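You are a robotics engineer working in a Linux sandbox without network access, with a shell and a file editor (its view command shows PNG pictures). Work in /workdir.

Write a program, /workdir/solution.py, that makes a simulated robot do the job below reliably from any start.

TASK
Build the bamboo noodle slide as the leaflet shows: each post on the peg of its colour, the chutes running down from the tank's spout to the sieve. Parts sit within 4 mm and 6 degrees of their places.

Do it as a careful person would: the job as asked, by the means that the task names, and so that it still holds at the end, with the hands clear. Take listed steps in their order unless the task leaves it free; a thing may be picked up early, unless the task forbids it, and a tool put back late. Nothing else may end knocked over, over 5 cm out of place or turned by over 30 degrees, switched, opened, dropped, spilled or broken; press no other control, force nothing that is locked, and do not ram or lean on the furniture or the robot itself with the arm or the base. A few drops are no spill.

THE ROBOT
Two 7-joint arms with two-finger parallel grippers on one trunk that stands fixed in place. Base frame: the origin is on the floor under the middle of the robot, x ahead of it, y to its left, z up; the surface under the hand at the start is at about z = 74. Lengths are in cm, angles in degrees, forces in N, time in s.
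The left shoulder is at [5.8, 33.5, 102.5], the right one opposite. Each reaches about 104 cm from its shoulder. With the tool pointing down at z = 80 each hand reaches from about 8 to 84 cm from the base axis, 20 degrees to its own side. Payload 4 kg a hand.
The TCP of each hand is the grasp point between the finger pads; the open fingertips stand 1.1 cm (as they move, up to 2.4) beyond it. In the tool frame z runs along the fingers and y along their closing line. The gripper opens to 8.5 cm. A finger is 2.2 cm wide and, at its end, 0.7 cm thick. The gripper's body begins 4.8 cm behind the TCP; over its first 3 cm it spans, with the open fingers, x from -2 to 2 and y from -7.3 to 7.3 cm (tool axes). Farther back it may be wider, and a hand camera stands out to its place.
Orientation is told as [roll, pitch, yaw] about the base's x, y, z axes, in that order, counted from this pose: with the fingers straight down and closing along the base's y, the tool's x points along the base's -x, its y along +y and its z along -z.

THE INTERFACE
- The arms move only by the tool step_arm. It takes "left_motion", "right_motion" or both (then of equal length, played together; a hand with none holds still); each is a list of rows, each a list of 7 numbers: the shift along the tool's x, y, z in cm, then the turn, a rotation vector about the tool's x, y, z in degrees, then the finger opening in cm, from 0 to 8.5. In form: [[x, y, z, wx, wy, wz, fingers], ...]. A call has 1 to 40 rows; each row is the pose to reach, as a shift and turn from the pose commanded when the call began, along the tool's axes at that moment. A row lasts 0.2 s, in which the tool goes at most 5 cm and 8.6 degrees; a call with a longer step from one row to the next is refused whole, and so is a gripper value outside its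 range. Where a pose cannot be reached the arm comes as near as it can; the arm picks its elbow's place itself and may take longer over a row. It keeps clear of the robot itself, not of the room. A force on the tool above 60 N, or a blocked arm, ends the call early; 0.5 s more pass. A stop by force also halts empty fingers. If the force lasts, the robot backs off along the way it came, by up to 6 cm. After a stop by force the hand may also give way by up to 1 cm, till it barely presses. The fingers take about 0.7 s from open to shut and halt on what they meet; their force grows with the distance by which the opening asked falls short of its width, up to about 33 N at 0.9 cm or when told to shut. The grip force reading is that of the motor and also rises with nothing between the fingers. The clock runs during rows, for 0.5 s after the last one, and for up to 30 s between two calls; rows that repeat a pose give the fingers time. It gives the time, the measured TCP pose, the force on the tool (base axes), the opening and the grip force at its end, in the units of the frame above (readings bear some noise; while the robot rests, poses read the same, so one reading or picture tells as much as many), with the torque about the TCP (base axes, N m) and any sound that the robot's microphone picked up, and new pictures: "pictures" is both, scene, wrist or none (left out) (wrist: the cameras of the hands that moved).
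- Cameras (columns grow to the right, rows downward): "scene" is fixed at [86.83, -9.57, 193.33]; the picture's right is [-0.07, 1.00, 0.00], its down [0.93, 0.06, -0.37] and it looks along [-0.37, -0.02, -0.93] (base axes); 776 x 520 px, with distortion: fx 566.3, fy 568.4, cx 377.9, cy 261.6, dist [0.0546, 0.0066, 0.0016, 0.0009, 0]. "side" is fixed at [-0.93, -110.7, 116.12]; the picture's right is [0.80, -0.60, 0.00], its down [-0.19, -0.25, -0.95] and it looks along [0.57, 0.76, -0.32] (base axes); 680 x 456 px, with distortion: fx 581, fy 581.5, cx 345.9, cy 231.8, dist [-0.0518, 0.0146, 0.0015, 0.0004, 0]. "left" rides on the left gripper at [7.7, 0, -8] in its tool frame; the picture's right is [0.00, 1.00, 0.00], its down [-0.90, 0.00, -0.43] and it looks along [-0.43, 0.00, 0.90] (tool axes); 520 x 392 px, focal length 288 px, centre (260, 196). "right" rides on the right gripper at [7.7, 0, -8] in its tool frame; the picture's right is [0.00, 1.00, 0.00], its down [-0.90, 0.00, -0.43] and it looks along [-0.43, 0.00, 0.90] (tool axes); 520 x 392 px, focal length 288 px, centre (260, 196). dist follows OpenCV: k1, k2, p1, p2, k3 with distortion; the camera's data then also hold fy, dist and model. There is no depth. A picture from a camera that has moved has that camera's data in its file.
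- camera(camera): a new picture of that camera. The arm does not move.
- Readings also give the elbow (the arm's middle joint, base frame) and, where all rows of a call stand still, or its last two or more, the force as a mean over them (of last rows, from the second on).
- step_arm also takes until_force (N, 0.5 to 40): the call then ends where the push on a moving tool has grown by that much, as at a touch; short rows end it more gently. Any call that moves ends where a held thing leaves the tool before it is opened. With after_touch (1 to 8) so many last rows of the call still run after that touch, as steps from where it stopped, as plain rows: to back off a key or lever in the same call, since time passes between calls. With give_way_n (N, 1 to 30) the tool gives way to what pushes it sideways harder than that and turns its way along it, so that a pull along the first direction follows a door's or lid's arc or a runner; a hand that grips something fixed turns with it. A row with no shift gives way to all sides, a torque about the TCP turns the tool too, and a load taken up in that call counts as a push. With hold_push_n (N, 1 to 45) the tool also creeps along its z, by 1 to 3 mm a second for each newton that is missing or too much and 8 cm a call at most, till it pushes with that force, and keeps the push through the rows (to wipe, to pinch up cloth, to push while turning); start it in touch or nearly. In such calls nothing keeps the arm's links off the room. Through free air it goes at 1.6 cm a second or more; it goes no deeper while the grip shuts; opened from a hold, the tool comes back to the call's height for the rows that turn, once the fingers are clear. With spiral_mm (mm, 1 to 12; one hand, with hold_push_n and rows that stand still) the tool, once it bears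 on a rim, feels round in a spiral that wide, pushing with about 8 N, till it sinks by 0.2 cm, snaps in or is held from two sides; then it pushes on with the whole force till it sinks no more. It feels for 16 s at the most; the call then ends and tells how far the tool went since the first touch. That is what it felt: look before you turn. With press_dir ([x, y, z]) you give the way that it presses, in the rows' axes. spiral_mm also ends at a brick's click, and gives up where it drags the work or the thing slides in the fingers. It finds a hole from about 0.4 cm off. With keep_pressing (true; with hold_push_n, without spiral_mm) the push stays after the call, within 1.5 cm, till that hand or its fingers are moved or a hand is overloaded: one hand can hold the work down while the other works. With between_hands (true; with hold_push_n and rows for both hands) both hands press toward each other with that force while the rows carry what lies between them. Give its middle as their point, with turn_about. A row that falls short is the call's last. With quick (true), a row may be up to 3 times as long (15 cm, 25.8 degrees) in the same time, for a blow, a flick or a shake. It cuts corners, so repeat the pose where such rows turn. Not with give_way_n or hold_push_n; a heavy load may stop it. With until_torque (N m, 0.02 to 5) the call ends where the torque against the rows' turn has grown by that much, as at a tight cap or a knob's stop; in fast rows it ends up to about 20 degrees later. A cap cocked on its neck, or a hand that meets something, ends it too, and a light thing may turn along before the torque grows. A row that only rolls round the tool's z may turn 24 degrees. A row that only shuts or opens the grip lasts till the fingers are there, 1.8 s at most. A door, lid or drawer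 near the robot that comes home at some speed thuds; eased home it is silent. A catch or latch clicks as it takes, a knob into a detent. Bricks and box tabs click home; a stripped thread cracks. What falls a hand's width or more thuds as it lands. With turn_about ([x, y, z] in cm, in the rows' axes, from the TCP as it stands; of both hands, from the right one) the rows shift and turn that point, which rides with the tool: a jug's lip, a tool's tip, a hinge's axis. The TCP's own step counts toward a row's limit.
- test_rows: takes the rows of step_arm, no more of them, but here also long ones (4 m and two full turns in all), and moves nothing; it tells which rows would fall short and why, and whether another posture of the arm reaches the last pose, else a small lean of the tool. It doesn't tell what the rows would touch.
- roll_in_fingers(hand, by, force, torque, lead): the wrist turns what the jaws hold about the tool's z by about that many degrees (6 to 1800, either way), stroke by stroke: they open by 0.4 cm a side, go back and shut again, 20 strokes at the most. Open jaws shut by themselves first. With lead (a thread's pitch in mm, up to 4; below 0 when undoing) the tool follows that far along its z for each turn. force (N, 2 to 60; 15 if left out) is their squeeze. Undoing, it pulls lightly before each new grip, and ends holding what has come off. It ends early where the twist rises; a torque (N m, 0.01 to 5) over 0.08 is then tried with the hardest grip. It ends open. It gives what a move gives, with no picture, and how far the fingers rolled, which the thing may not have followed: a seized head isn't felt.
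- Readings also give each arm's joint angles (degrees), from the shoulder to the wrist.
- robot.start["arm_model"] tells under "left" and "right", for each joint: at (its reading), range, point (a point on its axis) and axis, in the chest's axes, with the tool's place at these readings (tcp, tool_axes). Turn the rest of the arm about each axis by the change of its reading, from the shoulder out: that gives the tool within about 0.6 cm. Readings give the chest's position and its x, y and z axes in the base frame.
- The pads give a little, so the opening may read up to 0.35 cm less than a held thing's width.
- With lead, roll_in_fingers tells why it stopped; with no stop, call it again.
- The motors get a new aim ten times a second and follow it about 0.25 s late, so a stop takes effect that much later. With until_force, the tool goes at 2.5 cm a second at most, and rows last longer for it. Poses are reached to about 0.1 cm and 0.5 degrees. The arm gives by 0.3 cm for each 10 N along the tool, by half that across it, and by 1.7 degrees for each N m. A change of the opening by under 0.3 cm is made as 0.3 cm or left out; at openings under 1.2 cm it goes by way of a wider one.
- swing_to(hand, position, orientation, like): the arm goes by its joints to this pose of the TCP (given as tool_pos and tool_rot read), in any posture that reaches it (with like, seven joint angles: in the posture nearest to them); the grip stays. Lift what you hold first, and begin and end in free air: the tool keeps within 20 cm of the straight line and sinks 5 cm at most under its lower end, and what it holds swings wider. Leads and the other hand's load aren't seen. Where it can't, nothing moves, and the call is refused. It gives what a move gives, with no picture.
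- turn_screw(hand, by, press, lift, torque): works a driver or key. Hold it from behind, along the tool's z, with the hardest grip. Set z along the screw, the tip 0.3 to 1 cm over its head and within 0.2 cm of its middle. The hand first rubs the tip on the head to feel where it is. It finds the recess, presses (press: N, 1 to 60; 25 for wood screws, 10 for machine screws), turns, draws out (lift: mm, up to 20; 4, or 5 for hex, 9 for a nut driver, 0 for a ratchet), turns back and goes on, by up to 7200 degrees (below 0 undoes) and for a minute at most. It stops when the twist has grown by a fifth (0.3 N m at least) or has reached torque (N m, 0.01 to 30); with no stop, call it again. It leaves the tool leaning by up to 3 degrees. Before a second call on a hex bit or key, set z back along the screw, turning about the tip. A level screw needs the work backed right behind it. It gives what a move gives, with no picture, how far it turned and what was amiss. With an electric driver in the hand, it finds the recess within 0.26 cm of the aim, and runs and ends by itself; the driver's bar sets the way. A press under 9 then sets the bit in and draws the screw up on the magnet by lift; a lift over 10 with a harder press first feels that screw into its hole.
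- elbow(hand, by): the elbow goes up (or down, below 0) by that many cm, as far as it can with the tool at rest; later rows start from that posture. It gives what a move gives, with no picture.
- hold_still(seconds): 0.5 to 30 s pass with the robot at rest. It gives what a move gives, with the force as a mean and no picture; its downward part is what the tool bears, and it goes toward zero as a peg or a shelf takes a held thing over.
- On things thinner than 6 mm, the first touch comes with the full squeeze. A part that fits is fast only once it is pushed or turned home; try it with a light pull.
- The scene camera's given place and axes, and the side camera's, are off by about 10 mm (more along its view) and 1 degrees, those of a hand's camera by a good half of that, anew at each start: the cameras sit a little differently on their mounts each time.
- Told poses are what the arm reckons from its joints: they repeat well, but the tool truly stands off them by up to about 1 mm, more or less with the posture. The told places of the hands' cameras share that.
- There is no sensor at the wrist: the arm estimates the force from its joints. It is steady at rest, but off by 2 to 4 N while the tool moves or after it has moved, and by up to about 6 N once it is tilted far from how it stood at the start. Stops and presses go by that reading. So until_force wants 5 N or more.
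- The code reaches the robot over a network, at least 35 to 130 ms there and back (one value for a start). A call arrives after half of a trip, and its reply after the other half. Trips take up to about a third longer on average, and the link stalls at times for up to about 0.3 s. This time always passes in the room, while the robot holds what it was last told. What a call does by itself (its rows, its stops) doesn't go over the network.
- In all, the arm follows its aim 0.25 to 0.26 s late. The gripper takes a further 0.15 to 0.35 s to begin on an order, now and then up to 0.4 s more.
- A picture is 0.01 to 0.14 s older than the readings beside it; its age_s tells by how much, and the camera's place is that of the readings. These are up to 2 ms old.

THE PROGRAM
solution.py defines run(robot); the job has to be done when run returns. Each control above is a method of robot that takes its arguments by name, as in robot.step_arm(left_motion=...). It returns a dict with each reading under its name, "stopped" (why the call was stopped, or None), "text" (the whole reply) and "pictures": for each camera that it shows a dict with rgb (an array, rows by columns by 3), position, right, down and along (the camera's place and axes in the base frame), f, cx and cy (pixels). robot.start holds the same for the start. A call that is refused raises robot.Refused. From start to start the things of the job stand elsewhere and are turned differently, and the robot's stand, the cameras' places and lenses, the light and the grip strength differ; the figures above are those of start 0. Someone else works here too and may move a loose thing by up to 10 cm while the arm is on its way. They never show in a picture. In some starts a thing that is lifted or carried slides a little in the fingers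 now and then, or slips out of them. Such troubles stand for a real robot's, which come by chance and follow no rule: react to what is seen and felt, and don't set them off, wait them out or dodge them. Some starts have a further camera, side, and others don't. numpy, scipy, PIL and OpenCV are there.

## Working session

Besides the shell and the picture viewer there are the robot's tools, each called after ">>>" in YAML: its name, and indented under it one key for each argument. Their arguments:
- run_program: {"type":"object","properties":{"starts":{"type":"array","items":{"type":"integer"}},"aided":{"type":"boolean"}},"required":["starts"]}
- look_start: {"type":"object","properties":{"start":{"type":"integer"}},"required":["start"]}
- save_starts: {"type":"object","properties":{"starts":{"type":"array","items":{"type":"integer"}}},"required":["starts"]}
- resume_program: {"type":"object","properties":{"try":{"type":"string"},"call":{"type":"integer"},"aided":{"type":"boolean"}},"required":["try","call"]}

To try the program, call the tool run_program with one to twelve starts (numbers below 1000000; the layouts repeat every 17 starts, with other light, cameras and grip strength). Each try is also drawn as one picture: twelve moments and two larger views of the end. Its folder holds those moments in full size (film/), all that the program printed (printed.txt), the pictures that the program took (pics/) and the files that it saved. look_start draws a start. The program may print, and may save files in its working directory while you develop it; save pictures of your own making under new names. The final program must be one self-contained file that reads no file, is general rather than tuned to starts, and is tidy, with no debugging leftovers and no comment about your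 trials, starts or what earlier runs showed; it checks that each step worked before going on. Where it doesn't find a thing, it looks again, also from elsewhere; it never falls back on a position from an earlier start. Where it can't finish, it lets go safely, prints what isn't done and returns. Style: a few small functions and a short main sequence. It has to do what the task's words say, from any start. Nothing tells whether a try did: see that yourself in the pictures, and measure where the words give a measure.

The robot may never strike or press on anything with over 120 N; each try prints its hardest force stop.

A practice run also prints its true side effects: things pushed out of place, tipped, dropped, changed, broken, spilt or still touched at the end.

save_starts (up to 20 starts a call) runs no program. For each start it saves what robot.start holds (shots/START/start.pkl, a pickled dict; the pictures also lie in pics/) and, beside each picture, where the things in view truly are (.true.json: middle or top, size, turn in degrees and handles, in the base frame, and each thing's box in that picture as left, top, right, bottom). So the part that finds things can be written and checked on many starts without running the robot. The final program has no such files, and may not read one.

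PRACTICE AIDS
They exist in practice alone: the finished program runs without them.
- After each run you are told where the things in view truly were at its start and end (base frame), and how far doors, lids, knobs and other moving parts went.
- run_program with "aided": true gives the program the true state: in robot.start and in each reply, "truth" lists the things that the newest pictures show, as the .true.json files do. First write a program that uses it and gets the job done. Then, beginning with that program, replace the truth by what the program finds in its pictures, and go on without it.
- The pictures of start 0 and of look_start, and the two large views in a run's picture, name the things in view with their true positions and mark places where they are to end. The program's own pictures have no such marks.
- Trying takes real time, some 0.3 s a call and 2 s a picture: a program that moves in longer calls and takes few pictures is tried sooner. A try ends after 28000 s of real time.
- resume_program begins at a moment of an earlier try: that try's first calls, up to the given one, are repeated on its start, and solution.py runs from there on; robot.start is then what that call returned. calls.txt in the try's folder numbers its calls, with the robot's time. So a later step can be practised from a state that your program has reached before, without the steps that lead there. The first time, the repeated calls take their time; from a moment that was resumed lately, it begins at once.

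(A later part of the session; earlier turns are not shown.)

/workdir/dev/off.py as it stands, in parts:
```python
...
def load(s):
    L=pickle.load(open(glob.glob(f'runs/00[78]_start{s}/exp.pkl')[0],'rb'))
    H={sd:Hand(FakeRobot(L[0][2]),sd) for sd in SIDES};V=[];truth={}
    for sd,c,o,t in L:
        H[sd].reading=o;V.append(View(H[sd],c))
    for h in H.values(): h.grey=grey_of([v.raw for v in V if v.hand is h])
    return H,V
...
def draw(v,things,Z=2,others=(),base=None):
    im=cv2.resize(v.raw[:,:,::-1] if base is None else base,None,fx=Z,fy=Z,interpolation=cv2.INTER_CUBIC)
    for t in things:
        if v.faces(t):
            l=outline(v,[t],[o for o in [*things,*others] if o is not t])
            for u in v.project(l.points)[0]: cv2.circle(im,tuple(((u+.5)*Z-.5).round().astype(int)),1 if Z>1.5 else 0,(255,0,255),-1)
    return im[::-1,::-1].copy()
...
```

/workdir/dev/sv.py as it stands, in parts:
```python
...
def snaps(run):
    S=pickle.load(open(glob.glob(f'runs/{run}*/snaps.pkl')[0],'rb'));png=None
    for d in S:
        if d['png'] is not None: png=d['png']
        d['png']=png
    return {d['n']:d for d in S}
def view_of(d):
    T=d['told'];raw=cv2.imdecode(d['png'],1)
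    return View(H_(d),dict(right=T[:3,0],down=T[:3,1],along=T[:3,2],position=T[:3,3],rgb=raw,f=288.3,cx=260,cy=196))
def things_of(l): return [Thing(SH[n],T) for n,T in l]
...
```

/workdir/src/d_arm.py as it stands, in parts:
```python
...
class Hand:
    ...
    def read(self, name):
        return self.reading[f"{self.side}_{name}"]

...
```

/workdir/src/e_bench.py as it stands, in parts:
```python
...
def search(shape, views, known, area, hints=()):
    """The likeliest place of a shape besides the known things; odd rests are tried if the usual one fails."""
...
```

```bash
cd /workdir && cat > dev/t41.py <<'E'
"""chute: offsets of legs (in-hand measure vs site) when home, in chute axes"""
import glob,re,sys,numpy as np
out=[]
for f in sorted(glob.glob('runs/0[23]*_start*/log.txt')):
    if f<'runs/'+sys.argv[1]: continue
    L=open(f).read().splitlines();miss=0
    for i,l in enumerate(L):
        if ' plan ' in l: step=int(l.split(' plan ')[1].split()[0]);miss=0;side=l.split(' plan ')[1].split()[1];pl=l
        if 'MISS' in l: miss+=1
        if ' legs ' in l and ' placed ' in L[i+1]:
            v=np.array(re.search(r'legs \[([^\]]*)\]',l).group(1).split(),float).reshape(2,3)
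            yaw=np.radians(float(L[i-1].split('yaw')[1].split()[0]));c,s=np.cos(yaw),np.sin(yaw)
            R=np.array([[c,-s,0],[s,c,0],[0,0,1]]);w=v@R
            ld=np.array(re.search(r'\[([^\]]*)\]',L[i-1].split(' load #')[1]).group(1).split(),float)
            pp=re.findall(r'\[([^\]]*)\]',L[i+1].split(' placed #')[1]);p=np.array(pp[1].split(),float)@R
            ty=float(re.findall(r'\[([^\]]*)\]',pl)[-1].split()[5]);rel=round((ty-np.degrees(yaw))%360/180)%2
            out.append((step,side=='left',rel,miss,*w.mean(0),*(w[1]-w[0])[1:],*p[:2]))
            print(f.split('/')[1],step,side,rel,miss,np.round(w.mean(0),2),np.round(w[1]-w[0],2)[1:],ld,np.round(p,2))
out=np.array(out)
for st in(8,9,14):
  for rel in (0,1):
    o=out[(out[:,0]==st)&(out[:,2]==rel)]
    if len(o): print(st,rel,len(o),o[:,3:].mean(0).round(3),o[:,3:].std(0).round(3))
E
python dev/t41.py 026 | tail -60
```

```text
029_start38 14 right 0 0 [0. 0. 0.] [-0.02  0.1 ] [ 0.06 -0.01  0.    0.56 -0.66 -0.07] [-0.04  0.01  0.  ]
029_start39 8 right 1 0 [0.09 0.07 0.01] [-0.02  0.  ] [-0.02 -0.01 -0.03  0.31  0.1   0.02] [0.1  0.01 0.  ]
029_start39 9 right 0 0 [ 0.02 -0.04  0.04] [0.   0.03] [-0.07 -0.07  0.02 -0.21 -0.13 -0.04] [ 0.   -0.06  0.  ]
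029_start39 14 right 0 0 [-0.02  0.03  0.  ] [ 0.02 -0.01] [ 0.   -0.04  0.02 -0.06  0.13 -0.12] [-0.05 -0.07  0.  ]
029_start40 8 right 1 3 [ 0.2  -0.05  0.05] [-0.02  0.05] [ 0.03 -0.03 -0.   -0.04  0.32  0.03] [0.17 0.01 0.  ]
029_start40 9 right 0 0 [-0.06 -0.01  0.04] [-0.05 -0.01] [-0.01  0.    0.05 -0.49 -0.05 -0.02] [-0.01 -0.    0.  ]
029_start40 14 right 0 0 [0.04 0.06 0.07] [0.03 0.  ] [-0.02  0.02  0.01 -0.02 -0.05 -0.03] [0.04 0.02 0.  ]
029_start41 8 right 1 0 [ 0.05 -0.03  0.02] [-0.02  0.02] [ 0.   -0.02  0.02 -0.49 -0.03 -0.07] [-0.    0.06  0.  ]
029_start41 9 right 0 0 [-0.02 -0.03  0.06] [0.05 0.05] [-0.    0.02  0.01  0.29  0.03 -0.06] [0.02 0.   0.  ]
029_start41 14 right 0 0 [0.   0.   0.11] [0.04 0.07] [ 0.03 -0.04  0.01 -0.11 -0.38  0.1 ] [ 0.01 -0.03  0.  ]
029_start42 8 right 0 0 [0.   0.01 0.  ] [0.   0.02] [ 0.    0.01 -0.    0.33  0.07  0.05] [-0.01 -0.02  0.  ]
029_start42 9 right 0 0 [-0.02 -0.01 -0.01] [0.04 0.02] [-0.02  0.01  0.03  0.14 -0.15 -0.02] [-0.01 -0.02  0.  ]
029_start42 14 right 0 0 [ 0.03  0.02 -0.  ] [ 0.05 -0.01] [-0.04 -0.   -0.    0.32  0.09  0.02] [-0.02  0.    0.  ]
029_start43 8 right 1 3 [ 0.2  -0.01 -0.04] [-0.07  0.03] [ 0.01  0.   -0.    1.3   0.1  -0.24] [ 0.23 -0.06  0.  ]
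029_start43 9 right 0 0 [-0.08  0.   -0.02] [-0.02  0.01] [ 0.02 -0.02  0.03 -0.21 -0.13  0.16] [-0.04 -0.05  0.  ]
029_start43 14 right 0 0 [ 0.07 -0.01 -0.02] [0.04 0.1 ] [-0.03 -0.01  0.01  0.33 -0.33 -0.03] [ 0.03 -0.    0.  ]
029_start44 8 right 0 0 [-0.06  0.05  0.06] [0.03 0.05] [ 0.    0.04  0.01  0.36 -0.29 -0.06] [-0.02 -0.09  0.  ]
029_start44 9 right 0 0 [-0.01  0.01  0.04] [-0.03  0.01] [ 0.02 -0.    0.02  0.01  0.02  0.08] [0.   0.02 0.  ]
029_start44 14 right 1 0 [-0.01 -0.09  0.  ] [0.02 0.  ] [-0.   -0.01  0.   -1.56  0.13 -0.07] [ 0.02 -0.01  0.  ]
030_start45 8 right 1 3 [ 0.2  -0.01  0.02] [-0.02 -0.03] [-0.04  0.02  0.49  1.59  4.13 -0.15] [ 0.13 -0.06  0.  ]
030_start45 9 right 0 0 [-0.05 -0.01  0.02] [0.03 0.  ] [ 0.05 -0.01  0.01  0.02 -0.06 -0.13] [-0.07  0.    0.  ]
030_start45 14 right 0 0 [ 0.02 -0.05  0.03] [0.03 0.04] [ 0.   -0.01 -0.01  0.32 -0.09 -0.08] [ 0.08 -0.02  0.  ]
030_start46 8 right 0 0 [0.04 0.01 0.06] [0.   0.05] [-0.03  0.   -0.04 -0.18 -0.74  0.13] [ 0.04 -0.03  0.  ]
030_start46 9 right 0 0 [-0.08 -0.05  0.02] [0.04 0.01] [ 0.03 -0.04 -0.    0.11  0.12  0.06] [-0.05 -0.01  0.  ]
030_start46 14 right 1 0 [0.06 0.   0.06] [-0.02 -0.04] [-0.02 -0.01 -0.04 -0.24 -0.14  0.  ] [0.06 0.03 0.  ]
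030_start47 8 right 1 0 [ 0.21 -0.1   0.06] [ 0.   -0.04] [-0.06  0.01  0.28 -0.09  3.16 -0.35] [ 0.16 -0.05  0.  ]
030_start47 9 right 0 0 [-0.02 -0.    0.02] [0.04 0.02] [ 0.02  0.   -0.02 -0.01 -0.11 -0.08] [-0.02 -0.03  0.  ]
030_start48 8 right 1 0 [0.17 0.04 0.08] [-0.04 -0.01] [0.02 0.01 0.04 0.42 0.37 0.21] [0.14 0.01 0.  ]
030_start48 9 right 0 0 [ 0.06 -0.01  0.18] [0.04 0.34] [ 0.01 -0.01 -0.02 -0.31 -1.68 -0.04] [-0.01  0.01  0.  ]
030_start48 14 right 0 0 [0.04 0.03 0.14] [0.03 0.29] [ 0.07  0.01 -0.08 -0.08 -1.53 -0.  ] [-0.04 -0.01  0.  ]
030_start49 8 right 1 0 [ 0.02 -0.04  0.01] [0.06 0.02] [-0.02 -0.03 -0.04 -0.18 -0.03 -0.16] [0.06 0.02 0.  ]
030_start49 9 right 0 0 [-0.04 -0.01 -0.02] [-0.02  0.01] [-0.02  0.01  0.01 -0.23 -0.02  0.08] [-0.06 -0.03  0.  ]
030_start49 14 right 0 0 [ 0.02 -0.05  0.03] [0.04 0.05] [ 0.    0.01 -0.    0.7  -0.24 -0.02] [-0.01 -0.    0.  ]
030_start50 8 right 1 0 [ 0.1  -0.05 -0.  ] [0.06 0.03] [ 0.03  0.03 -0.03  0.55  0.3  -0.25] [ 0.07 -0.01  0.  ]
030_start50 9 right 0 0 [-0.1   0.01  0.02] [0.05 0.01] [ 0.   -0.04  0.03 -0.19 -0.09 -0.05] [-0.04 -0.02  0.  ]
030_start50 14 right 1 1 [ 0.01  0.02 -0.01] [0.06 0.06] [-0.03 -0.01 -0.08  0.12  0.27 -0.22] [0.1  0.04 0.  ]
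030_start51 8 right 1 1 [ 0.08 -0.03  0.05] [-0.02  0.04] [ 0.02 -0.01 -0.04  0.13  0.21  0.01] [-0.02 -0.01  0.  ]
030_start51 9 right 0 0 [-0.02 -0.1   0.1 ] [0.05 0.09] [ 0.01 -0.01 -0.01  0.35 -0.22  0.04] [-0.03 -0.07  0.  ]
030_start51 14 right 0 0 [-0.05  0.07  0.08] [-0.02  0.01] [ 0.06  0.01 -0.01 -0.27 -0.08 -0.09] [-0.09  0.06  0.  ]
030_start52 8 right 1 0 [-0.01  0.   -0.02] [0.   0.03] [-0.01 -0.03 -0.04 -0.01 -0.01 -0.08] [0.02 0.01 0.  ]
030_start52 9 right 0 0 [-0.07  0.05  0.02] [-0.02  0.01] [ 0.02  0.03 -0.01 -0.08 -0.27 -0.02] [-0.03  0.    0.  ]
030_start52 14 right 0 0 [-0.07  0.03 -0.01] [0. 0.] [ 0.05 -0.   -0.01  0.47  0.07 -0.06] [-0.03  0.06  0.  ]
030_start53 8 right 1 0 [ 0.08 -0.01 -0.02] [0.01 0.04] [-0.03 -0.03 -0.05 -0.41 -0.28  0.05] [0.08 0.02 0.  ]
030_start53 9 right 0 0 [-0.02 -0.01 -0.01] [-0.01  0.09] [ 0.   -0.03 -0.05 -0.24 -0.3   0.04] [ 0.04 -0.04  0.  ]
030_start53 14 right 0 0 [-0.05  0.01  0.  ] [0.02 0.08] [ 0.    0.01 -0.    0.1  -0.22 -0.06] [0.05 0.01 0.  ]
030_start54 8 right 1 0 [ 0.18  0.02 -0.05] [-0.01  0.08] [ 0.07 -0.04 -0.15 -0.45  0.81  0.06] [0.13 0.1  0.  ]
030_start54 9 right 0 1 [-0.05 -0.01  0.1 ] [0.06 0.01] [ 0.02  0.01 -0.02  0.5  -0.03 -0.11] [-0.01 -0.01  0.  ]
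030_start55 8 right 1 0 [ 0.06 -0.07  0.05] [0.   0.05] [-0.01 -0.09 -0.03 -1.11 -0.03 -0.13] [0.03 0.11 0.  ]
030_start55 9 right 0 0 [-0.   -0.09 -0.01] [0.01 0.04] [ 0.   -0.01  0.01  0.17 -0.16 -0.06] [-0.01 -0.06  0.  ]
030_start55 14 right 0 0 [-0.02  0.08  0.02] [0.09 0.03] [-0.02  0.   -0.01  0.02 -0.02 -0.09] [-0.02  0.01  0.  ]
030_start56 8 right 1 3 [ 0.13 -0.04 -0.02] [0.05 0.01] [-0.03 -0.01  0.01  0.1   0.07  0.  ] [0.15 0.02 0.  ]
030_start56 9 right 0 0 [-0.07 -0.04  0.04] [0.06 0.01] [ 0.01 -0.02  0.02 -1.05 -0.07  0.  ] [0.05 0.02 0.  ]
030_start56 14 right 0 0 [-0.01  0.09  0.02] [-0.03  0.01] [-0.   -0.01  0.   -0.13 -0.07 -0.07] [ 0.   -0.03  0.  ]
030_start56 14 right 0 0 [-0.02  0.04  0.04] [ 0.   -0.01] [-0.01  0.02 -0.03  0.31  0.15 -0.08] [-0.02 -0.01  0.  ]
8 0 7 [ 0.     0.003  0.002  0.019  0.006  0.041 -0.018 -0.055] [0.    0.039 0.049 0.144 0.019 0.098 0.029 0.065]
8 1 28 [ 0.964  0.113 -0.021 -0.002  0.006  0.031  0.098  0.022] [1.5   0.074 0.067 0.115 0.032 0.044 0.078 0.089]
9 0 31 [ 0.129 -0.022  0.005  0.041  0.007  0.045 -0.018 -0.02 ] [0.421 0.054 0.057 0.045 0.042 0.086 0.031 0.037]
9 1 2 [ 3.     0.225  0.065  0.082 -0.005  0.075  0.144 -0.006] [0.    0.014 0.011 0.008 0.005 0.035 0.065 0.085]
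14 0 24 [ 0.083  0.006  0.023  0.047  0.013  0.045 -0.002 -0.004] [0.276 0.037 0.052 0.042 0.031 0.079 0.038 0.031]
14 1 6 [ 0.667  0.078 -0.006  0.004  0.023  0.095  0.071  0.034] [1.106 0.084 0.048 0.052 0.046 0.159 0.041 0.025]
```

```bash
cd /workdir && cat src/c_sight.py
```

```text
# ---------------------------------------------------------------- pictures

# For each paint: hue, saturation, spread along and across the hue, log brightness and its spread, contrast with
# the surroundings and its spread, and how common the paint is.
COLOURS = np.array([
    (76, 0.43, 0.10, 0.060, 4.50, 0.45, -0.05, 0.35, 1.0),
    (46, 0.28, 0.07, 0.022, 5.10, 0.45, 0.25, 0.35, 1.0),
    (34, 0.38, 0.08, 0.022, 4.85, 0.40, 0.00, 0.25, 1.0),
    (24, 0.41, 0.06, 0.018, 5.20, 0.22, 0.00, 0.12, 3.0),
    (23, 0.60, 0.08, 0.035, 4.70, 0.40, 0.10, 0.35, 0.3),
    (22, 0.26, 0.08, 0.020, 4.65, 0.30, -0.20, 0.30, 3.0),
    (5, 0.56, 0.08, 0.040, 4.90, 0.45, 0.00, 0.30, 0.3),
    (45, 0.60, 0.08, 0.028, 4.90, 0.45, 0.10, 0.30, 0.3),
    (226, 0.40, 0.12, 0.050, 4.70, 0.50, -0.10, 0.35, 0.3),
    (30, 0.03, 0.05, 0.025, 5.25, 0.35, 0.35, 0.25, 1.0),
    (30, 0.01, 0.05, 0.030, 4.95, 0.30, 0.00, 0.12, 3.0),
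    (30, 0.05, 0.12, 0.060, 3.70, 0.55, -0.20, 0.45, 2.0)])
CELL, BORDER = 0.5, 50
gripper_of = lru_cache(64)(make_gripper)


def features(rgb):
    """Two opponent colour axes, log brightness and contrast for each pixel."""
    r, g, b = np.moveaxis(rgb, -1, 0)
    top = rgb.max(-1) + 8
    around = cv2.medianBlur(np.clip(top[::2, ::2], 0, 255).astype("u1"), 15)
    around = cv2.resize(around, top.shape[::-1]).astype("f4")
    return (r - (g + b) / 2) / top, 0.866 * (g - b) / top, np.log(top), np.log(top / around)


def paint_odds(rgb):
    """How likely each paint is at each pixel, from 0 to 255."""
    a, b, light, contrast = features(rgb)
    odds = [np.full_like(a, 2e-3)]
    for hue, saturation, along, across, bright, bright_by, lift, lift_by, share in COLOURS.astype("f4"):
        cos, sin = np.cos(np.radians(hue)), np.sin(np.radians(hue))
        off = (((a * cos + b * sin - saturation) / along) ** 2 + ((b * cos - a * sin) / across) ** 2
               + ((light - bright) / bright_by) ** 2 + ((contrast - lift) / lift_by) ** 2)
        odds.append(share / (along * across * bright_by * lift_by) * (1 + off / 8) ** -6)
    odds = np.array(odds) / sum(odds)
    odds[WOOD] += 0.4 * odds[PALE]
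    odds[PALE] += 0.8 * odds[WHITE] * (light > 5.45)
    slope = np.hypot(*np.gradient(light)) + np.hypot(*np.gradient(a)) + np.hypot(*np.gradient(b))
    edge = cv2.dilate(slope ** 4 / (slope ** 4 + 0.04 ** 4), np.ones((3, 3)))
    return (255 * np.array([*odds, odds[WHITE] + odds[GREY], edge]).clip(0, 1)).astype("u1")


def grey_of(pictures):
    """The colour that grey has in a camera's pictures."""
    pixels = np.vstack([rgb[::4, ::4].reshape(-1, 3) for rgb in pictures]).astype(float)
    pixels = pixels[(pixels.min(1) > 85) & (pixels.max(1) < 245)]
    tints, grey = pixels / pixels.mean(1, keepdims=True), np.ones(3)
    for reach in (0.16, 0.12, 0.08, 0.08):
        grey = np.median(tints[norm(tints - grey, axis=1) < reach], axis=0)
    return grey


class View:
    """A picture from a hand's camera."""

    def __init__(self, hand, picture):
        axes = Rotation.from_matrix(np.c_[picture["right"], picture["down"], picture["along"]])
        self.hand, self.told, self.raw = hand, frame(axes.as_matrix(), picture["position"]), picture["rgb"]
        self.focal, self.middle = picture["f"], np.array([picture["cx"], picture["cy"]]) - 0.5
        self.size = np.array(self.raw.shape[1::-1])
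        self.gripper = Thing(gripper_of(round(min(hand.read("gripper_width"), 8.5), 1)), hand.pose)

    @property
    def T(self):
        return self.told @ self.hand.mount

    @cached_property
    def rgb(self):
        return cv2.GaussianBlur((self.raw / self.hand.grey).astype("f4"), (0, 0), 0.7)

    @cached_property
    def odds(self):
        return paint_odds(self.rgb)

    def project(self, points):
        """Pixels and depths of points; those behind the camera land outside the picture."""
        own = (points - self.T[:3, 3]) @ self.T[:3, :3]
        depth = np.maximum(own[..., 2:], 1e-3)
        return own[..., :2] / depth * self.focal + self.middle, depth[..., 0]

    def inside(self, spots, margin=2):
        return ((spots > margin) & (spots < self.size - 1 - margin)).all(-1)

    def rays(self, spots):
        return unit(np.c_[(spots - self.middle) / self.focal, np.ones(len(spots))]) @ self.T[:3, :3].T

    def cast(self, things, spots):
        """What the pixels should show; the camera's own gripper is the last owner."""
        return cast([*things, self.gripper], self.T[:3, 3], self.rays(spots))

    def chance(self, paints, spots):
        column, row = np.moveaxis(np.clip(np.rint(spots), 0, self.size - 1).astype(int), -1, 0)
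        return self.odds[paints % FACE, row, column] / 255

    def flattened(self, image, plane, cells, beyond=0):
        """An image of this view laid on a grid of cells along a frame's x (rows) and y (columns)."""
        lens = np.array([[self.focal, 0, self.middle[0]], [0, self.focal, self.middle[1]], [0, 0, 1]])
        warp = lens @ (inv(self.T) @ plane)[:3, [1, 0, 3]] * (CELL, CELL, 1)
        return cv2.warpPerspective(image, warp, cells[::-1], borderValue=beyond,
                                   flags=cv2.WARP_INVERSE_MAP | cv2.INTER_NEAREST)

    def faces(self, thing):
        spot, depth = self.project(thing.centre)
        return depth > 2 and self.inside(spot, -0.7 * self.focal * thing.shape.radius / depth)


# ---------------------------------------------------------------- fitting a model to pictures

Outline = namedtuple("Outline", "view points along paints worth")
TRIALS = np.random.default_rng(0).normal(size=(400, 6)) * np.linspace(0, 1, 400)[:, None] ** 0.3


def across(view, points, along):
    """The pixels of edge points and the edges' normals there."""
    spots = view.project(points)[0]
    return spots, unit(view.project(points + 0.01 * along)[0] - spots) @ [[0, -1], [1, 0]]


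def outline(view, things, others):
    """The edges of things that a view should show, with the paints on their two sides."""
    eye = view.T[:3, 3]
    ranges = [norm(t.centre - eye) for t in things]
    edges = [t.edges(eye, (3 + t.shape.radius / 6) * np.clip(far / 28, 0.4, 1) * far / view.focal)
             for t, far in zip(things, ranges)]
    points, along = (np.vstack(column) for column in zip(*edges))
    seen = view.inside(view.project(points)[0], 4)
    points, along = points[seen], along[seen]
    spots, normals = across(view, points, along)
    sides = view.cast([*things, *others], np.vstack([spots - 0.2 * normals, spots + 0.2 * normals]))
    depth, paint, owner = (values.reshape(2, -1) for values in sides)
    keep = ((paint[0] != paint[1]) | (owner[0] != owner[1])) & (owner < len(things) + len(others)).all(0)
    keep &= (depth.min(0) > norm(points - eye, axis=1) - 0.6) & ((owner >= 0) & (owner < len(things))).any(0)
    paints, normals = paint[:, keep] % FACE, normals[keep]
    alike = ((normals @ normals[::5].T) ** 16).sum(1) / (len(normals) / 5 + 1)
    worth = np.where(paints[0] == paints[1], 0.5, 1) * (0.3 / np.maximum(alike, 0.12)) ** 0.8
    return Outline(view, points[keep], along[keep], paints, worth)


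def crossings(line, spots, normals, reach):
    """For each edge point: the three offsets along its normal that look most like that edge, and how much so."""
    offsets = np.arange(-reach - 1, reach + 1.1, 0.5)
    probe = spots[:, None] + offsets[:, None] * normals[:, None]
    beside = 1.2 * (normals @ [[0, -1], [1, 0]])[:, None]
    rgb = sum(cv2.remap(line.view.rgb, (probe + k * beside).astype("f4"), None, cv2.INTER_CUBIC,
                        borderMode=cv2.BORDER_REPLICATE) for k in (-1, 0, 1)) / 3
    slope = norm(rgb[:, 2:] - rgb[:, :-2], axis=2)
    before, here, after, probe = slope[:, :-2], slope[:, 1:-1], slope[:, 2:], probe[:, 2:-2]
    likeness = ((here >= before) & (here > after)) * here ** 2 / (here ** 2 + 8 ** 2)
    for sign, own, other in ((-1, *line.paints), (1, *line.paints[::-1])):
        chance = line.view.chance(np.where(own > 0, own, other)[:, None], probe + sign * 1.6 * normals[:, None])
        likeness = likeness * (0.3 + 0.7 * np.sqrt(np.where(own[:, None] > 0, chance, 1 - chance)))
    exact = offsets[2:-2] + 0.25 * (before - after) / np.minimum(before - 2 * here + after, -1e-6)
    best = np.argsort(-likeness, axis=1)[:, :3]
    return np.take_along_axis(exact, best, 1), np.take_along_axis(likeness, best, 1)


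def evidence_of(line, change, axes, reach):
    """How the edge points' offsets follow a small motion along and about the axes, and where their edges may be."""
    view, points = line.view, moved(change, line.points)
    spots, normals = across(view, points, line.along @ change[:3, :3].T)
    depth = view.project(points)[1][:, None]
    pull = np.c_[normals * view.focal, -((spots - view.middle) * normals).sum(1)] / depth @ view.T[:3, :3].T
    gain = np.c_[pull @ axes[:3, :3], np.radians(np.cross(points - axes[:3, 3], pull)) @ axes[:3, :3]]
    pixels = int(np.clip(2.5 * np.percentile(norm(gain * reach, axis=1), 80), 3, 40))
    return gain, *crossings(line, spots, normals, pixels), line.worth


def agreement(gain, offsets, likeness, step, blur):
    """How well each edge candidate agrees with a motion."""
    return likeness * np.exp(-0.5 * ((offsets - (step @ gain.T)[..., None]) / blur) ** 2)


def fit(things, views, others, spread, axes=None):
    """The motion that lays the things' edges on those in the views, and the share of edges that then match.

    The spread says how far the things may be off, along and about the axes (the room's, at their centre).
    """
    axes = shift(*things[0].centre) if axes is None else axes
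    spread, total, change, match = np.array(spread, float), np.zeros(6), SAME, 0.0
    for stage in range(3):
        if stage < 2:
            placed, drawn = [thing.after(change) for thing in things], change
            lines = [outline(view, shown, others) for view in views if (shown := list(filter(view.faces, placed)))]
            lines = [line for line in lines if len(line.points) > 5]
            if sum(len(line.points) for line in lines) < 15:
                return SAME, 0.0
        here = change @ axes
        found = [evidence_of(line, change @ inv(drawn), here, spread * (1, 0.2, 0)[stage]) for line in lines]
        gain, offsets, likeness, worth = (np.concatenate(column) for column in zip(*found))
        step, blur = np.zeros(6), (2.5, 1.5, 0.8)[stage]
        if stage == 0:
            few = slice(None, None, len(gain) // 300 + 1)
            blur = max(1.5, 0.35 * np.median(norm(gain * spread, axis=1)))
            scores = agreement(gain[few], offsets[few], likeness[few], TRIALS * spread, blur).max(2) @ worth[few]
            step = TRIALS[np.argmax(scores * (1 - 0.01 * (TRIALS ** 2).sum(1)))] * spread
        for blur in np.geomspace(blur, 0.8, 8):
            fits = agreement(gain, offsets, likeness, step, blur) + 1e-9
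            target = (fits * offsets).sum(1) / fits.sum(1)
            weight = worth * fits.sum(1) / (fits.sum(1) + 0.15) / max(blur, 1.5) ** 2
            step = np.linalg.solve((gain.T * weight) @ gain + np.diag(spread ** -2),
                                   gain.T @ (weight * target) - total / spread ** 2)
        total += step
        change = here @ shift(*step[:3]) @ turn(*step[3:]) @ inv(axes)
        match = np.average(agreement(gain, offsets, likeness, step, 1.0).max(1), weights=worth)
    return change, match


def colour_match(thing, views, others):
    """How well the pixels that a thing should cover have its colours; small patches count almost as large ones."""
    sums, counts = np.full(FACE, 1.5), np.full(FACE, 4.0)
    for view in filter(lambda view: view.faces(thing), views):
        spots = view.project(thing.skin[::len(thing.shape.skin) // 400 + 1])[0]
        spots = 0.92 * spots + 0.08 * spots.mean(0)
        spots = spots[view.inside(spots)]
        _, paint, owner = view.cast([thing, *others], spots)
        paint, spots = paint[owner == 0] % FACE, spots[owner == 0]
        sums += np.bincount(paint, np.sqrt(view.chance(paint, spots)), FACE)
        counts += np.bincount(paint, minlength=FACE)
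    return np.average((sums / counts)[thing.shape.paints], weights=counts[thing.shape.paints] ** 0.25)


def colour_lead(thing, rival, views, others):
    """How much better a thing explains the colours than a rival pose of it does, at the pixels where they differ."""
    leads, skins = [np.zeros(30)], np.vstack([thing.skin, rival.skin])
    for view in filter(lambda view: view.faces(thing), views):
        spots = np.unique(np.rint(view.project(skins)[0] / 3), axis=0) * 3
        spots = spots[view.inside(spots)]
        paints = np.array([view.cast([each, *others], spots)[1] % FACE for each in (thing, rival)])
        own, other = np.where(paints > 0, np.sqrt(view.chance(paints, spots)), 0.3)
        leads.append((own - other)[paints[0] != paints[1]])
    return np.concatenate(leads).mean()


# ---------------------------------------------------------------- searching the table


@lru_cache
def template(shape, rest):
    """Groups of points that show from above on a resting shape, each with its paint and its weight."""
    thing, rng, seen = Thing(shape, shape.rests[rest]), np.random.default_rng(1), []
    aims = thing.centre + rng.uniform(-1, 1, (5, 4000, 3)) * (shape.radius + 1.5)
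    eyes = thing.centre + 90 * unit(np.array([(0, 0, 2), (1, 0, 2), (-1, 0, 2), (0, 1, 2), (0, -1, 2)]))
    for eye, rays in zip(eyes, unit(aims - eyes[:, None])):
        depth, paint, _ = cast([thing], eye, rays)
        seen.append(np.c_[eye + rays * np.minimum(depth, 200)[:, None], paint % FACE][paint % FACE % BLACK > 0])
    seen = rng.permutation(np.vstack(seen))
    counts = np.bincount(seen[:, 3].astype(int))
    groups = [(paint, seen[seen[:, 3] == paint][:50, :3], counts[paint] ** 0.3 / (counts ** 0.3).sum())
              for paint in np.flatnonzero(counts)]
    rims = rng.permutation(thing.edges(eyes[0], 0.3)[0])
    rims = rims[cast([thing], eyes[0], unit(rims - eyes[0]))[0] > norm(rims - eyes[0], axis=1) - 0.2][:50]
    gap = cKDTree(thing.skin[:, :2]).query(aims[0, :, :2])[0]
    around = np.c_[aims[0, (gap > 0.7) & (gap < 1.5), :2][:40], np.full(40, np.median(rims[:, 2]))]
    return groups + [(EDGE, rims, 0.6), (EDGE, around, -0.3), (counts.argmax(), around, -0.3)]


class Evidence:
    """How much of each paint the views show at the points of a grid, where known things leave them open."""

    def __init__(self, views, known, low, high):
        self.corner = np.array(low) - BORDER * CELL
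        self.cells = tuple(((np.array(high) - low) / CELL).astype(int) + 2 * BORDER)
        self.views, self.floors, self.layers = views, [], {}
        for view in views:
            spots = np.stack(np.meshgrid(*[np.arange(1, n, 3.0) for n in view.size]), -1)
            depth, _, owner = view.cast(known, spots.reshape(-1, 2))
            height = view.T[2, 3] + view.rays(spots.reshape(-1, 2))[:, 2] * np.minimum(depth, 500)
            covers = np.array([bool(thing.shape.grips) for thing in known] + [True, False])
            floor = np.where(covers[owner], 999, np.where(owner < 0, 0, height)).reshape(spots.shape[:2])
            self.floors.append(cv2.resize(cv2.dilate(floor.astype("f4"), np.ones((2, 2))), tuple(view.size),
                                          interpolation=cv2.INTER_NEAREST))

    def layer(self, paint, z):
        """The mean chance of a paint at a height; paint 0 gives which views see each point."""
        if (paint, z) not in self.layers:
            grid = shift(*self.corner, z), self.cells
            if paint == 0:
                layer = np.array([v.flattened(f, *grid, 999) < z + 1.5 for v, f in zip(self.views, self.floors)])
            else:
                shown = np.sqrt(np.array([v.flattened(v.odds[paint], *grid) for v in self.views], "f4") / 255)
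                layer = (shown * self.layer(0, z)).sum(0) / (self.layer(0, z).sum(0, dtype="f4") + 0.3)
            self.layers[paint, z] = layer
        return self.layers[paint, z]

    def table(self):
        """The near right and far left corners of the grey top."""
        grey = self.layer(CHINA, TABLE_TOP)[BORDER:-BORDER, BORDER:-BORDER] > 0.6
        right, left = np.flatnonzero(grey[28:96].mean(0) > 0.5)[[0, -1]]
        near = np.argmax(grey[:, right:left].mean(1) > 0.5)
        return self.corner + CELL * (BORDER + np.array([(near, right), (len(grey), left)]))

    def candidates(self, shape, rest, height, count):
        """The poses in which a shape resting at a height best explains the colours."""
        upright = shape.is_round and abs(shape.rests[rest][2, 2]) > 0.99
        yaws = 360 * spaced(360, 360 if upright else min(15, 60 / shape.radius))
        rows, columns = np.array(self.cells) - 2 * BORDER
        scores = np.zeros((len(yaws), rows, columns), "f4")
        for (paint, points, weight), (score, yaw) in itertools.product(template(shape, rest), zip(scores, yaws)):
            cells = np.rint(moved(shift(z=height) @ turn(z=yaw), points) / CELL).astype(int) + (BORDER, BORDER, 0)
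            total = np.zeros_like(score)
            for row, column, level in cells:
                total += self.layer(paint, level * CELL)[row:row + rows, column:column + columns]
            score += weight / len(points) * total
        peaks = np.argwhere(scores == ndimage.maximum_filter(scores, (3, 7, 7), mode=("wrap", "nearest", "nearest")))
        peaks = peaks[np.argsort(-scores[tuple(peaks.T)])[:count]]
        return [shift(*self.corner + CELL * (peak[1:] + BORDER), height) @ turn(z=yaws[peak[0]]) @ shape.rests[rest]
                for peak in peaks]
```

```bash
cd /workdir && cat dev/sv.py; grep -n "STEP 8" -A32 runs/029_start43/log.txt | cut -c1-200 | grep -v travel; grep -h -A12 '"chute' shots/3/pics/*scene*.true.json 2>/dev/null | head -40; ls shots | head -30
```

```text
"""python dev/sv.py RUN n1 n2 ... : overlay snaps"""
import sys
exec(open('dev/off.py').read())
class H_:
    def __init__(s,d): s.mount=d['mount'];s.grey=d['grey'];s.side=d['side'];s.pose=d['pose'];s.w=d['width']
    def read(s,n): return s.w
def snaps(run):
    S=pickle.load(open(glob.glob(f'runs/{run}*/snaps.pkl')[0],'rb'));png=None
    for d in S:
        if d['png'] is not None: png=d['png']
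        d['png']=png
    return {d['n']:d for d in S}
def view_of(d):
    T=d['told'];raw=cv2.imdecode(d['png'],1)
    return View(H_(d),dict(right=T[:3,0],down=T[:3,1],along=T[:3,2],position=T[:3,3],rgb=raw,f=288.3,cx=260,cy=196))
def things_of(l): return [Thing(SH[n],T) for n,T in l]
if __name__=='__main__':
    S=snaps(sys.argv[1]);ims=[]
    for n in map(int,sys.argv[2:]):
        d=S[n];v=view_of(d)
        im=draw(v,things_of(d['things']),Z=1.5 if len(sys.argv)>4 else 2,others=things_of(d['others']))
        cv2.putText(im,f"{n} {d['name']}",(5,22),0,0.7,(0,255,255),2);ims.append(im)
    while len(ims)%2 and len(ims)>1: ims.append(ims[0]*0)
    cv2.imwrite('v/a.png',np.vstack([np.hstack(ims[i:i+2]) for i in range(0,len(ims),2)]))
134:[140 350s] STEP 8
135-[140 350s] plan 8 right 3.4 chute [ 59.35 -54.07  77.27] yaw -80.9 tilt 0.0 [ 59.64 -55.91  79.62  14.81   2.37  99.07] [ 37.9  -25.82  84.42 -15.     0.02 269.93] False
137-[142 355s] measure #34 0.75 [-0.   -0.08  0.   -0.    0.   -0.02] chute [ 59.35 -54.15  77.27] yaw -80.9 tilt 0.0 
138-[144 360s] grasp None 4.16 4.16 28.6 [-0.02 -0.04  0.   -0.1  -0.02  0.05]
140-[147 368s] load #35 0.45 [-0.14  0.06  0.07 -0.32 -0.08  0.13] 4.16 chute [ 45.93 -27.84  85.41] yaw 89.8 tilt 0.4 
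141-[147 368s] site #36 0.4 [ 0.06 -0.02 -0.   -0.    0.    0.09] base [ 47.01 -24.11  75.7 ] yaw -89.9 tilt 0.0 
142-[147 368s] support #37 0.28 [ 0.   -0.08  0.    0.   -0.    0.  ] red post [ 37.96 -33.29  78.1 ] yaw -134.9 tilt 0.0 
143-[147 368s] support #38 0.48 [-0.16 -0.24  0.   -0.    0.    0.01] red post [ 37.8  -22.31  77.89] yaw 135.1 tilt 0.6 
145-[149 375s] touch True 1.02 [-1.  -0.6  0.8] [ 0.01 -0.08  1.02 -0.27 -0.06 -0.01]
146-[149 375s] MISS (0, 0)
148-[152 380s] load #39 0.45 [-0.02  0.02  0.    0.2   0.19  0.  ] 4.16 chute [ 45.93 -27.82  85.48] yaw 90.9 tilt 0.3 
149-[152 380s] site #40 0.47 [-0.    0.01 -0.   -0.    0.   -0.02] base [ 47.01 -24.1   75.7 ] yaw -89.9 tilt 0.0 
150-[152 380s] support #41 0.27 [ 0.01 -0.01 -0.   -0.    0.   -0.  ] red post [ 37.96 -33.3   78.1 ] yaw -134.9 tilt 0.0 
151-[152 380s] support #42 0.49 [ 0.01 -0.    0.    0.   -0.   -0.  ] red post [ 37.81 -22.31  77.89] yaw 135.0 tilt 0.6 
153-[154 387s] touch True 1.03 [-0.4 -1.4  0.7] [ 0.01 -0.03  1.03 -0.18 -0.16  0.06]
154-[154 387s] MISS (0, 0)
156-[157 392s] load #43 0.45 [-0.01 -0.04  0.   -0.57  0.1   0.04] 4.16 chute [ 45.88 -27.86  85.39] yaw 91.0 tilt 0.4 
157-[157 392s] site #44 0.45 [-0.02  0.   -0.   -0.    0.   -0.  ] base [ 46.99 -24.1   75.7 ] yaw -89.9 tilt 0.0 
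158-[157 392s] support #45 0.27 [ 0.01  0.   -0.   -0.    0.    0.  ] red post [ 37.95 -33.29  78.1 ] yaw -134.9 tilt 0.0 
159-[157 392s] support #46 0.48 [ 0.01 -0.    0.    0.    0.    0.  ] red post [ 37.8  -22.31  77.89] yaw 135.0 tilt 0.6 
161-[159 399s] touch True 1.03 [-1.2  0.   1.1] [-0.01  0.01  1.03 -0.08 -0.24 -0.34]
162-[159 399s] MISS (0.19, 90)
164-[162 404s] load #47 0.42 [-0.    0.03  0.03 -0.02  0.03  0.03] 4.16 chute [ 45.87 -27.86  85.49] yaw 90.9 tilt 0.2 
165-[162 404s] site #48 0.43 [ 0.   -0.01 -0.   -0.    0.   -0.01] base [ 46.99 -24.11  75.7 ] yaw -89.9 tilt 0.0 
166-[162 404s] support #49 0.25 [ 0. -0. -0. -0.  0.  0.] red post [ 37.95 -33.3   78.1 ] yaw -134.9 tilt 0.0 
0
1
10
11
12
13
14
15
16
2
3
4
5
6
7
8
9
```

```bash
cd /workdir && for r in 030_start45 030_start56 030_start52; do grep "STEP 8" -A14 runs/$r/log.txt | cut -c1-200 | grep -v travel; done; python - <<'E'
import json,glob
for t in json.load(open(glob.glob('shots/3/*/*scene*.true.json')[0])).get('things',[]) if isinstance(json.load(open(glob.glob('shots/3/*/*scene*.true.json')[0])),dict) else json.load(open(glob.glob('shots/3/*/*scene*.true.json')[0])):
    if 'chute' in str(t): print(t)
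E
```

```text
[135 329s] STEP 8
[135 329s] plan 8 right 3.2 chute [ 46.53 -53.84  77.27] yaw 91.7 tilt 0.0 [ 46.48 -51.97  79.62 -14.99  -0.44 271.67] [ 37.93 -25.8   84.42 -15.    -0.14 270.52] False
[137 334s] measure #34 0.46 [ 0.07  0.15  0.    0.   -0.    0.08] chute [ 46.6  -53.69  77.27] yaw 91.8 tilt 0.0 
[139 339s] grasp None 4.22 4.16 42.9 [-0.09  0.01 -0.06  0.09  0.29 -0.23]
[142 345s] load #35 0.49 [-0.03  0.19  0.01 -0.24  0.01  0.4 ] 4.22 chute [ 46.13 -27.66  85.33] yaw 90.3 tilt 0.4 
[142 345s] site #36 0.46 [ 0.04 -0.05  0.   -0.    0.    0.14] base [ 47.1  -24.04  75.71] yaw -89.9 tilt 0.0 
[142 345s] support #37 0.42 [-0.08 -0.05  0.    0.    0.   -0.  ] red post [ 37.97 -33.22  78.1 ] yaw -89.9 tilt 0.0 
[142 345s] support #38 0.48 [ 0.04 -0.03 -0.    0.    0.   -0.  ] red post [ 37.97 -22.14  78.1 ] yaw -89.9 tilt 0.0 
[144 352s] touch True 1.05 [-1.4  1.6  1.3] [ 0.04 -0.03  1.05  0.01  0.14 -0.23]
[144 352s] MISS (0, 0)
[147 357s] load #39 0.48 [-0.02 -0.    0.03  0.31 -0.02 -0.17] 4.22 chute [ 45.96 -27.86  85.46] yaw 90.0 tilt 0.2 
[152 379s] STEP 8
[152 379s] plan 8 right 0.2 chute [ 59.78 -54.11  77.27] yaw 92.5 tilt 0.0 [ 59.71 -52.44  79.65   0.    -0.   272.49] [ 39.88 -25.08  84.45  -0.    -0.   270.25] False
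[156 394s] measure #35 0.76 [-0.06  0.07  0.    0.   -0.   -0.01] chute [ 59.72 -54.04  77.27] yaw 92.5 tilt 0.0 
[158 399s] grasp None 4.17 4.16 42.0 [-0.01 -0.03 -0.04 -0.11  0.3  -0.02]
[161 406s] load #36 0.59 [ 0.04  0.02  0.01 -0.17  0.22 -0.  ] 4.17 chute [ 32.98 -30.72  85.49] yaw 90.3 tilt 0.4 
[161 406s] site #37 0.33 [ 0.35 -0.09 -0.    0.    0.   -0.18] base [ 49.39 -23.27  75.71] yaw -90.3 tilt 0.0 
[161 406s] support #38 0.41 [-0.05  0.05 -0.   -0.   -0.    0.  ] red post [ 40.2  -32.31  78.1 ] yaw -90.3 tilt 0.0 
[161 406s] support #39 0.42 [ 0.02 -0.03 -0.    0.    0.   -0.  ] red post [ 40.26 -21.21  78.1 ] yaw -90.3 tilt 0.0 
[163 411s] touch True 0.98 [-0.1  1.1 -0.7] [ 0.04  0.01  0.98 -0.08  0.03  0.07]
[163 411s] MISS (0, 0)
[144 352s] STEP 8
[144 352s] plan 8 right 0.1 chute [ 41.68 -52.98  77.27] yaw 91.1 tilt 0.0 [ 41.64 -51.31  79.65   0.     0.   271.15] [ 41.42 -26.99  84.45   0.     0.   270.37] False
[146 358s] measure #36 0.62 [ 0.11 -0.02 -0.   -0.   -0.    0.11] chute [ 41.79 -53.    77.27] yaw 91.3 tilt 0.0 
[148 363s] grasp None 4.16 4.16 42.9 [ 0.01 -0.03 -0.12  0.01 -0.3  -0.15]
[151 368s] load #37 0.57 [-0.06  0.12  0.05  0.19  0.6   0.08] 4.16 chute [ 34.63 -32.64  85.43] yaw 90.1 tilt 0.8 
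[151 368s] site #38 0.32 [ 0.09 -0.02 -0.    0.    0.    0.2 ] base [ 50.6  -24.9   75.71] yaw -88.8 tilt 0.0 
[151 368s] support #39 0.41 [ 0.1   0.05 -0.   -0.   -0.    0.  ] red post [ 41.68 -34.13  78.1 ] yaw -88.8 tilt 0.0 
[151 368s] support #40 0.38 [ 0.01 -0.09 -0.   -0.    0.   -0.  ] red post [ 41.48 -23.13  78.1 ] yaw -88.8 tilt 0.0 
[153 373s] touch True -0.05 [-0.3  0.3  2.7] [ 0.05 -0.01 -0.05  0.19  0.29 -0.07]
[154 373s] load #41 0.6 [-0.01 -0.03 -0.04 -0.01 -0.01 -0.08] 4.16 chute [ 41.59 -28.72  82.05] yaw 91.0 tilt 0.3 
[154 373s] legs [ 0.   -0.01 -0.03  0.   -0.01  0.  ]
[157 377s] placed #42 8 0.65 [-0.01  0.02 -0.    0.    0.    0.02] [-0.01  0.02 -0.  ] chute [ 41.57 -28.69  82.07] yaw 91.1 tilt 0.0 
{'name': 'bamboo chute', 'centre': [45.9, -54.2, 77.2], 'size': [19.0, 4.2, 4.9], 'yaw': 89.0, 'tilt': 0, 'foot_top_z': [74.8, 79.7], 'box': [506, 316, 599, 363]}
{'name': 'bamboo chute', 'centre': [52.6, -54.3, 77.2], 'size': [19.0, 4.2, 4.9], 'yaw': 89.0, 'tilt': 0, 'foot_top_z': [74.8, 79.7], 'box': [514, 289, 608, 334]}
{'name': 'bamboo chute', 'centre': [59.4, -54.5, 77.2], 'size': [19.0, 4.2, 4.9], 'yaw': -91.0, 'tilt': 0, 'foot_top_z': [74.8, 79.7], 'box': [523, 259, 612, 307]}
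```

```bash
cd /workdir && cat > dev/t42.py <<'E'
exec(open('dev/sv.py').read().split("if __name__")[0])
ims=[]
for run,n in (('030_start45',35),('030_start56',36),('030_start52',37)):
    d=snaps(run)[n];v=view_of(d);Z=4
    im=draw(v,things_of(d['things']),Z=Z,others=things_of(d['others']))
    ims.append(im[20*Z:370*Z,160*Z:360*Z] if 0 else np.vstack([im[30*Z:110*Z,190*Z:330*Z],im[250*Z:380*Z,190*Z:330*Z][:, :],]))
    ims[-1]=np.vstack([im[30*Z:110*Z,160*Z:360*Z],im[240*Z:380*Z,160*Z:360*Z]])
cv2.imwrite('v/a.png',np.hstack(ims))
E
python dev/t42.py
```

```text
(no output)
```

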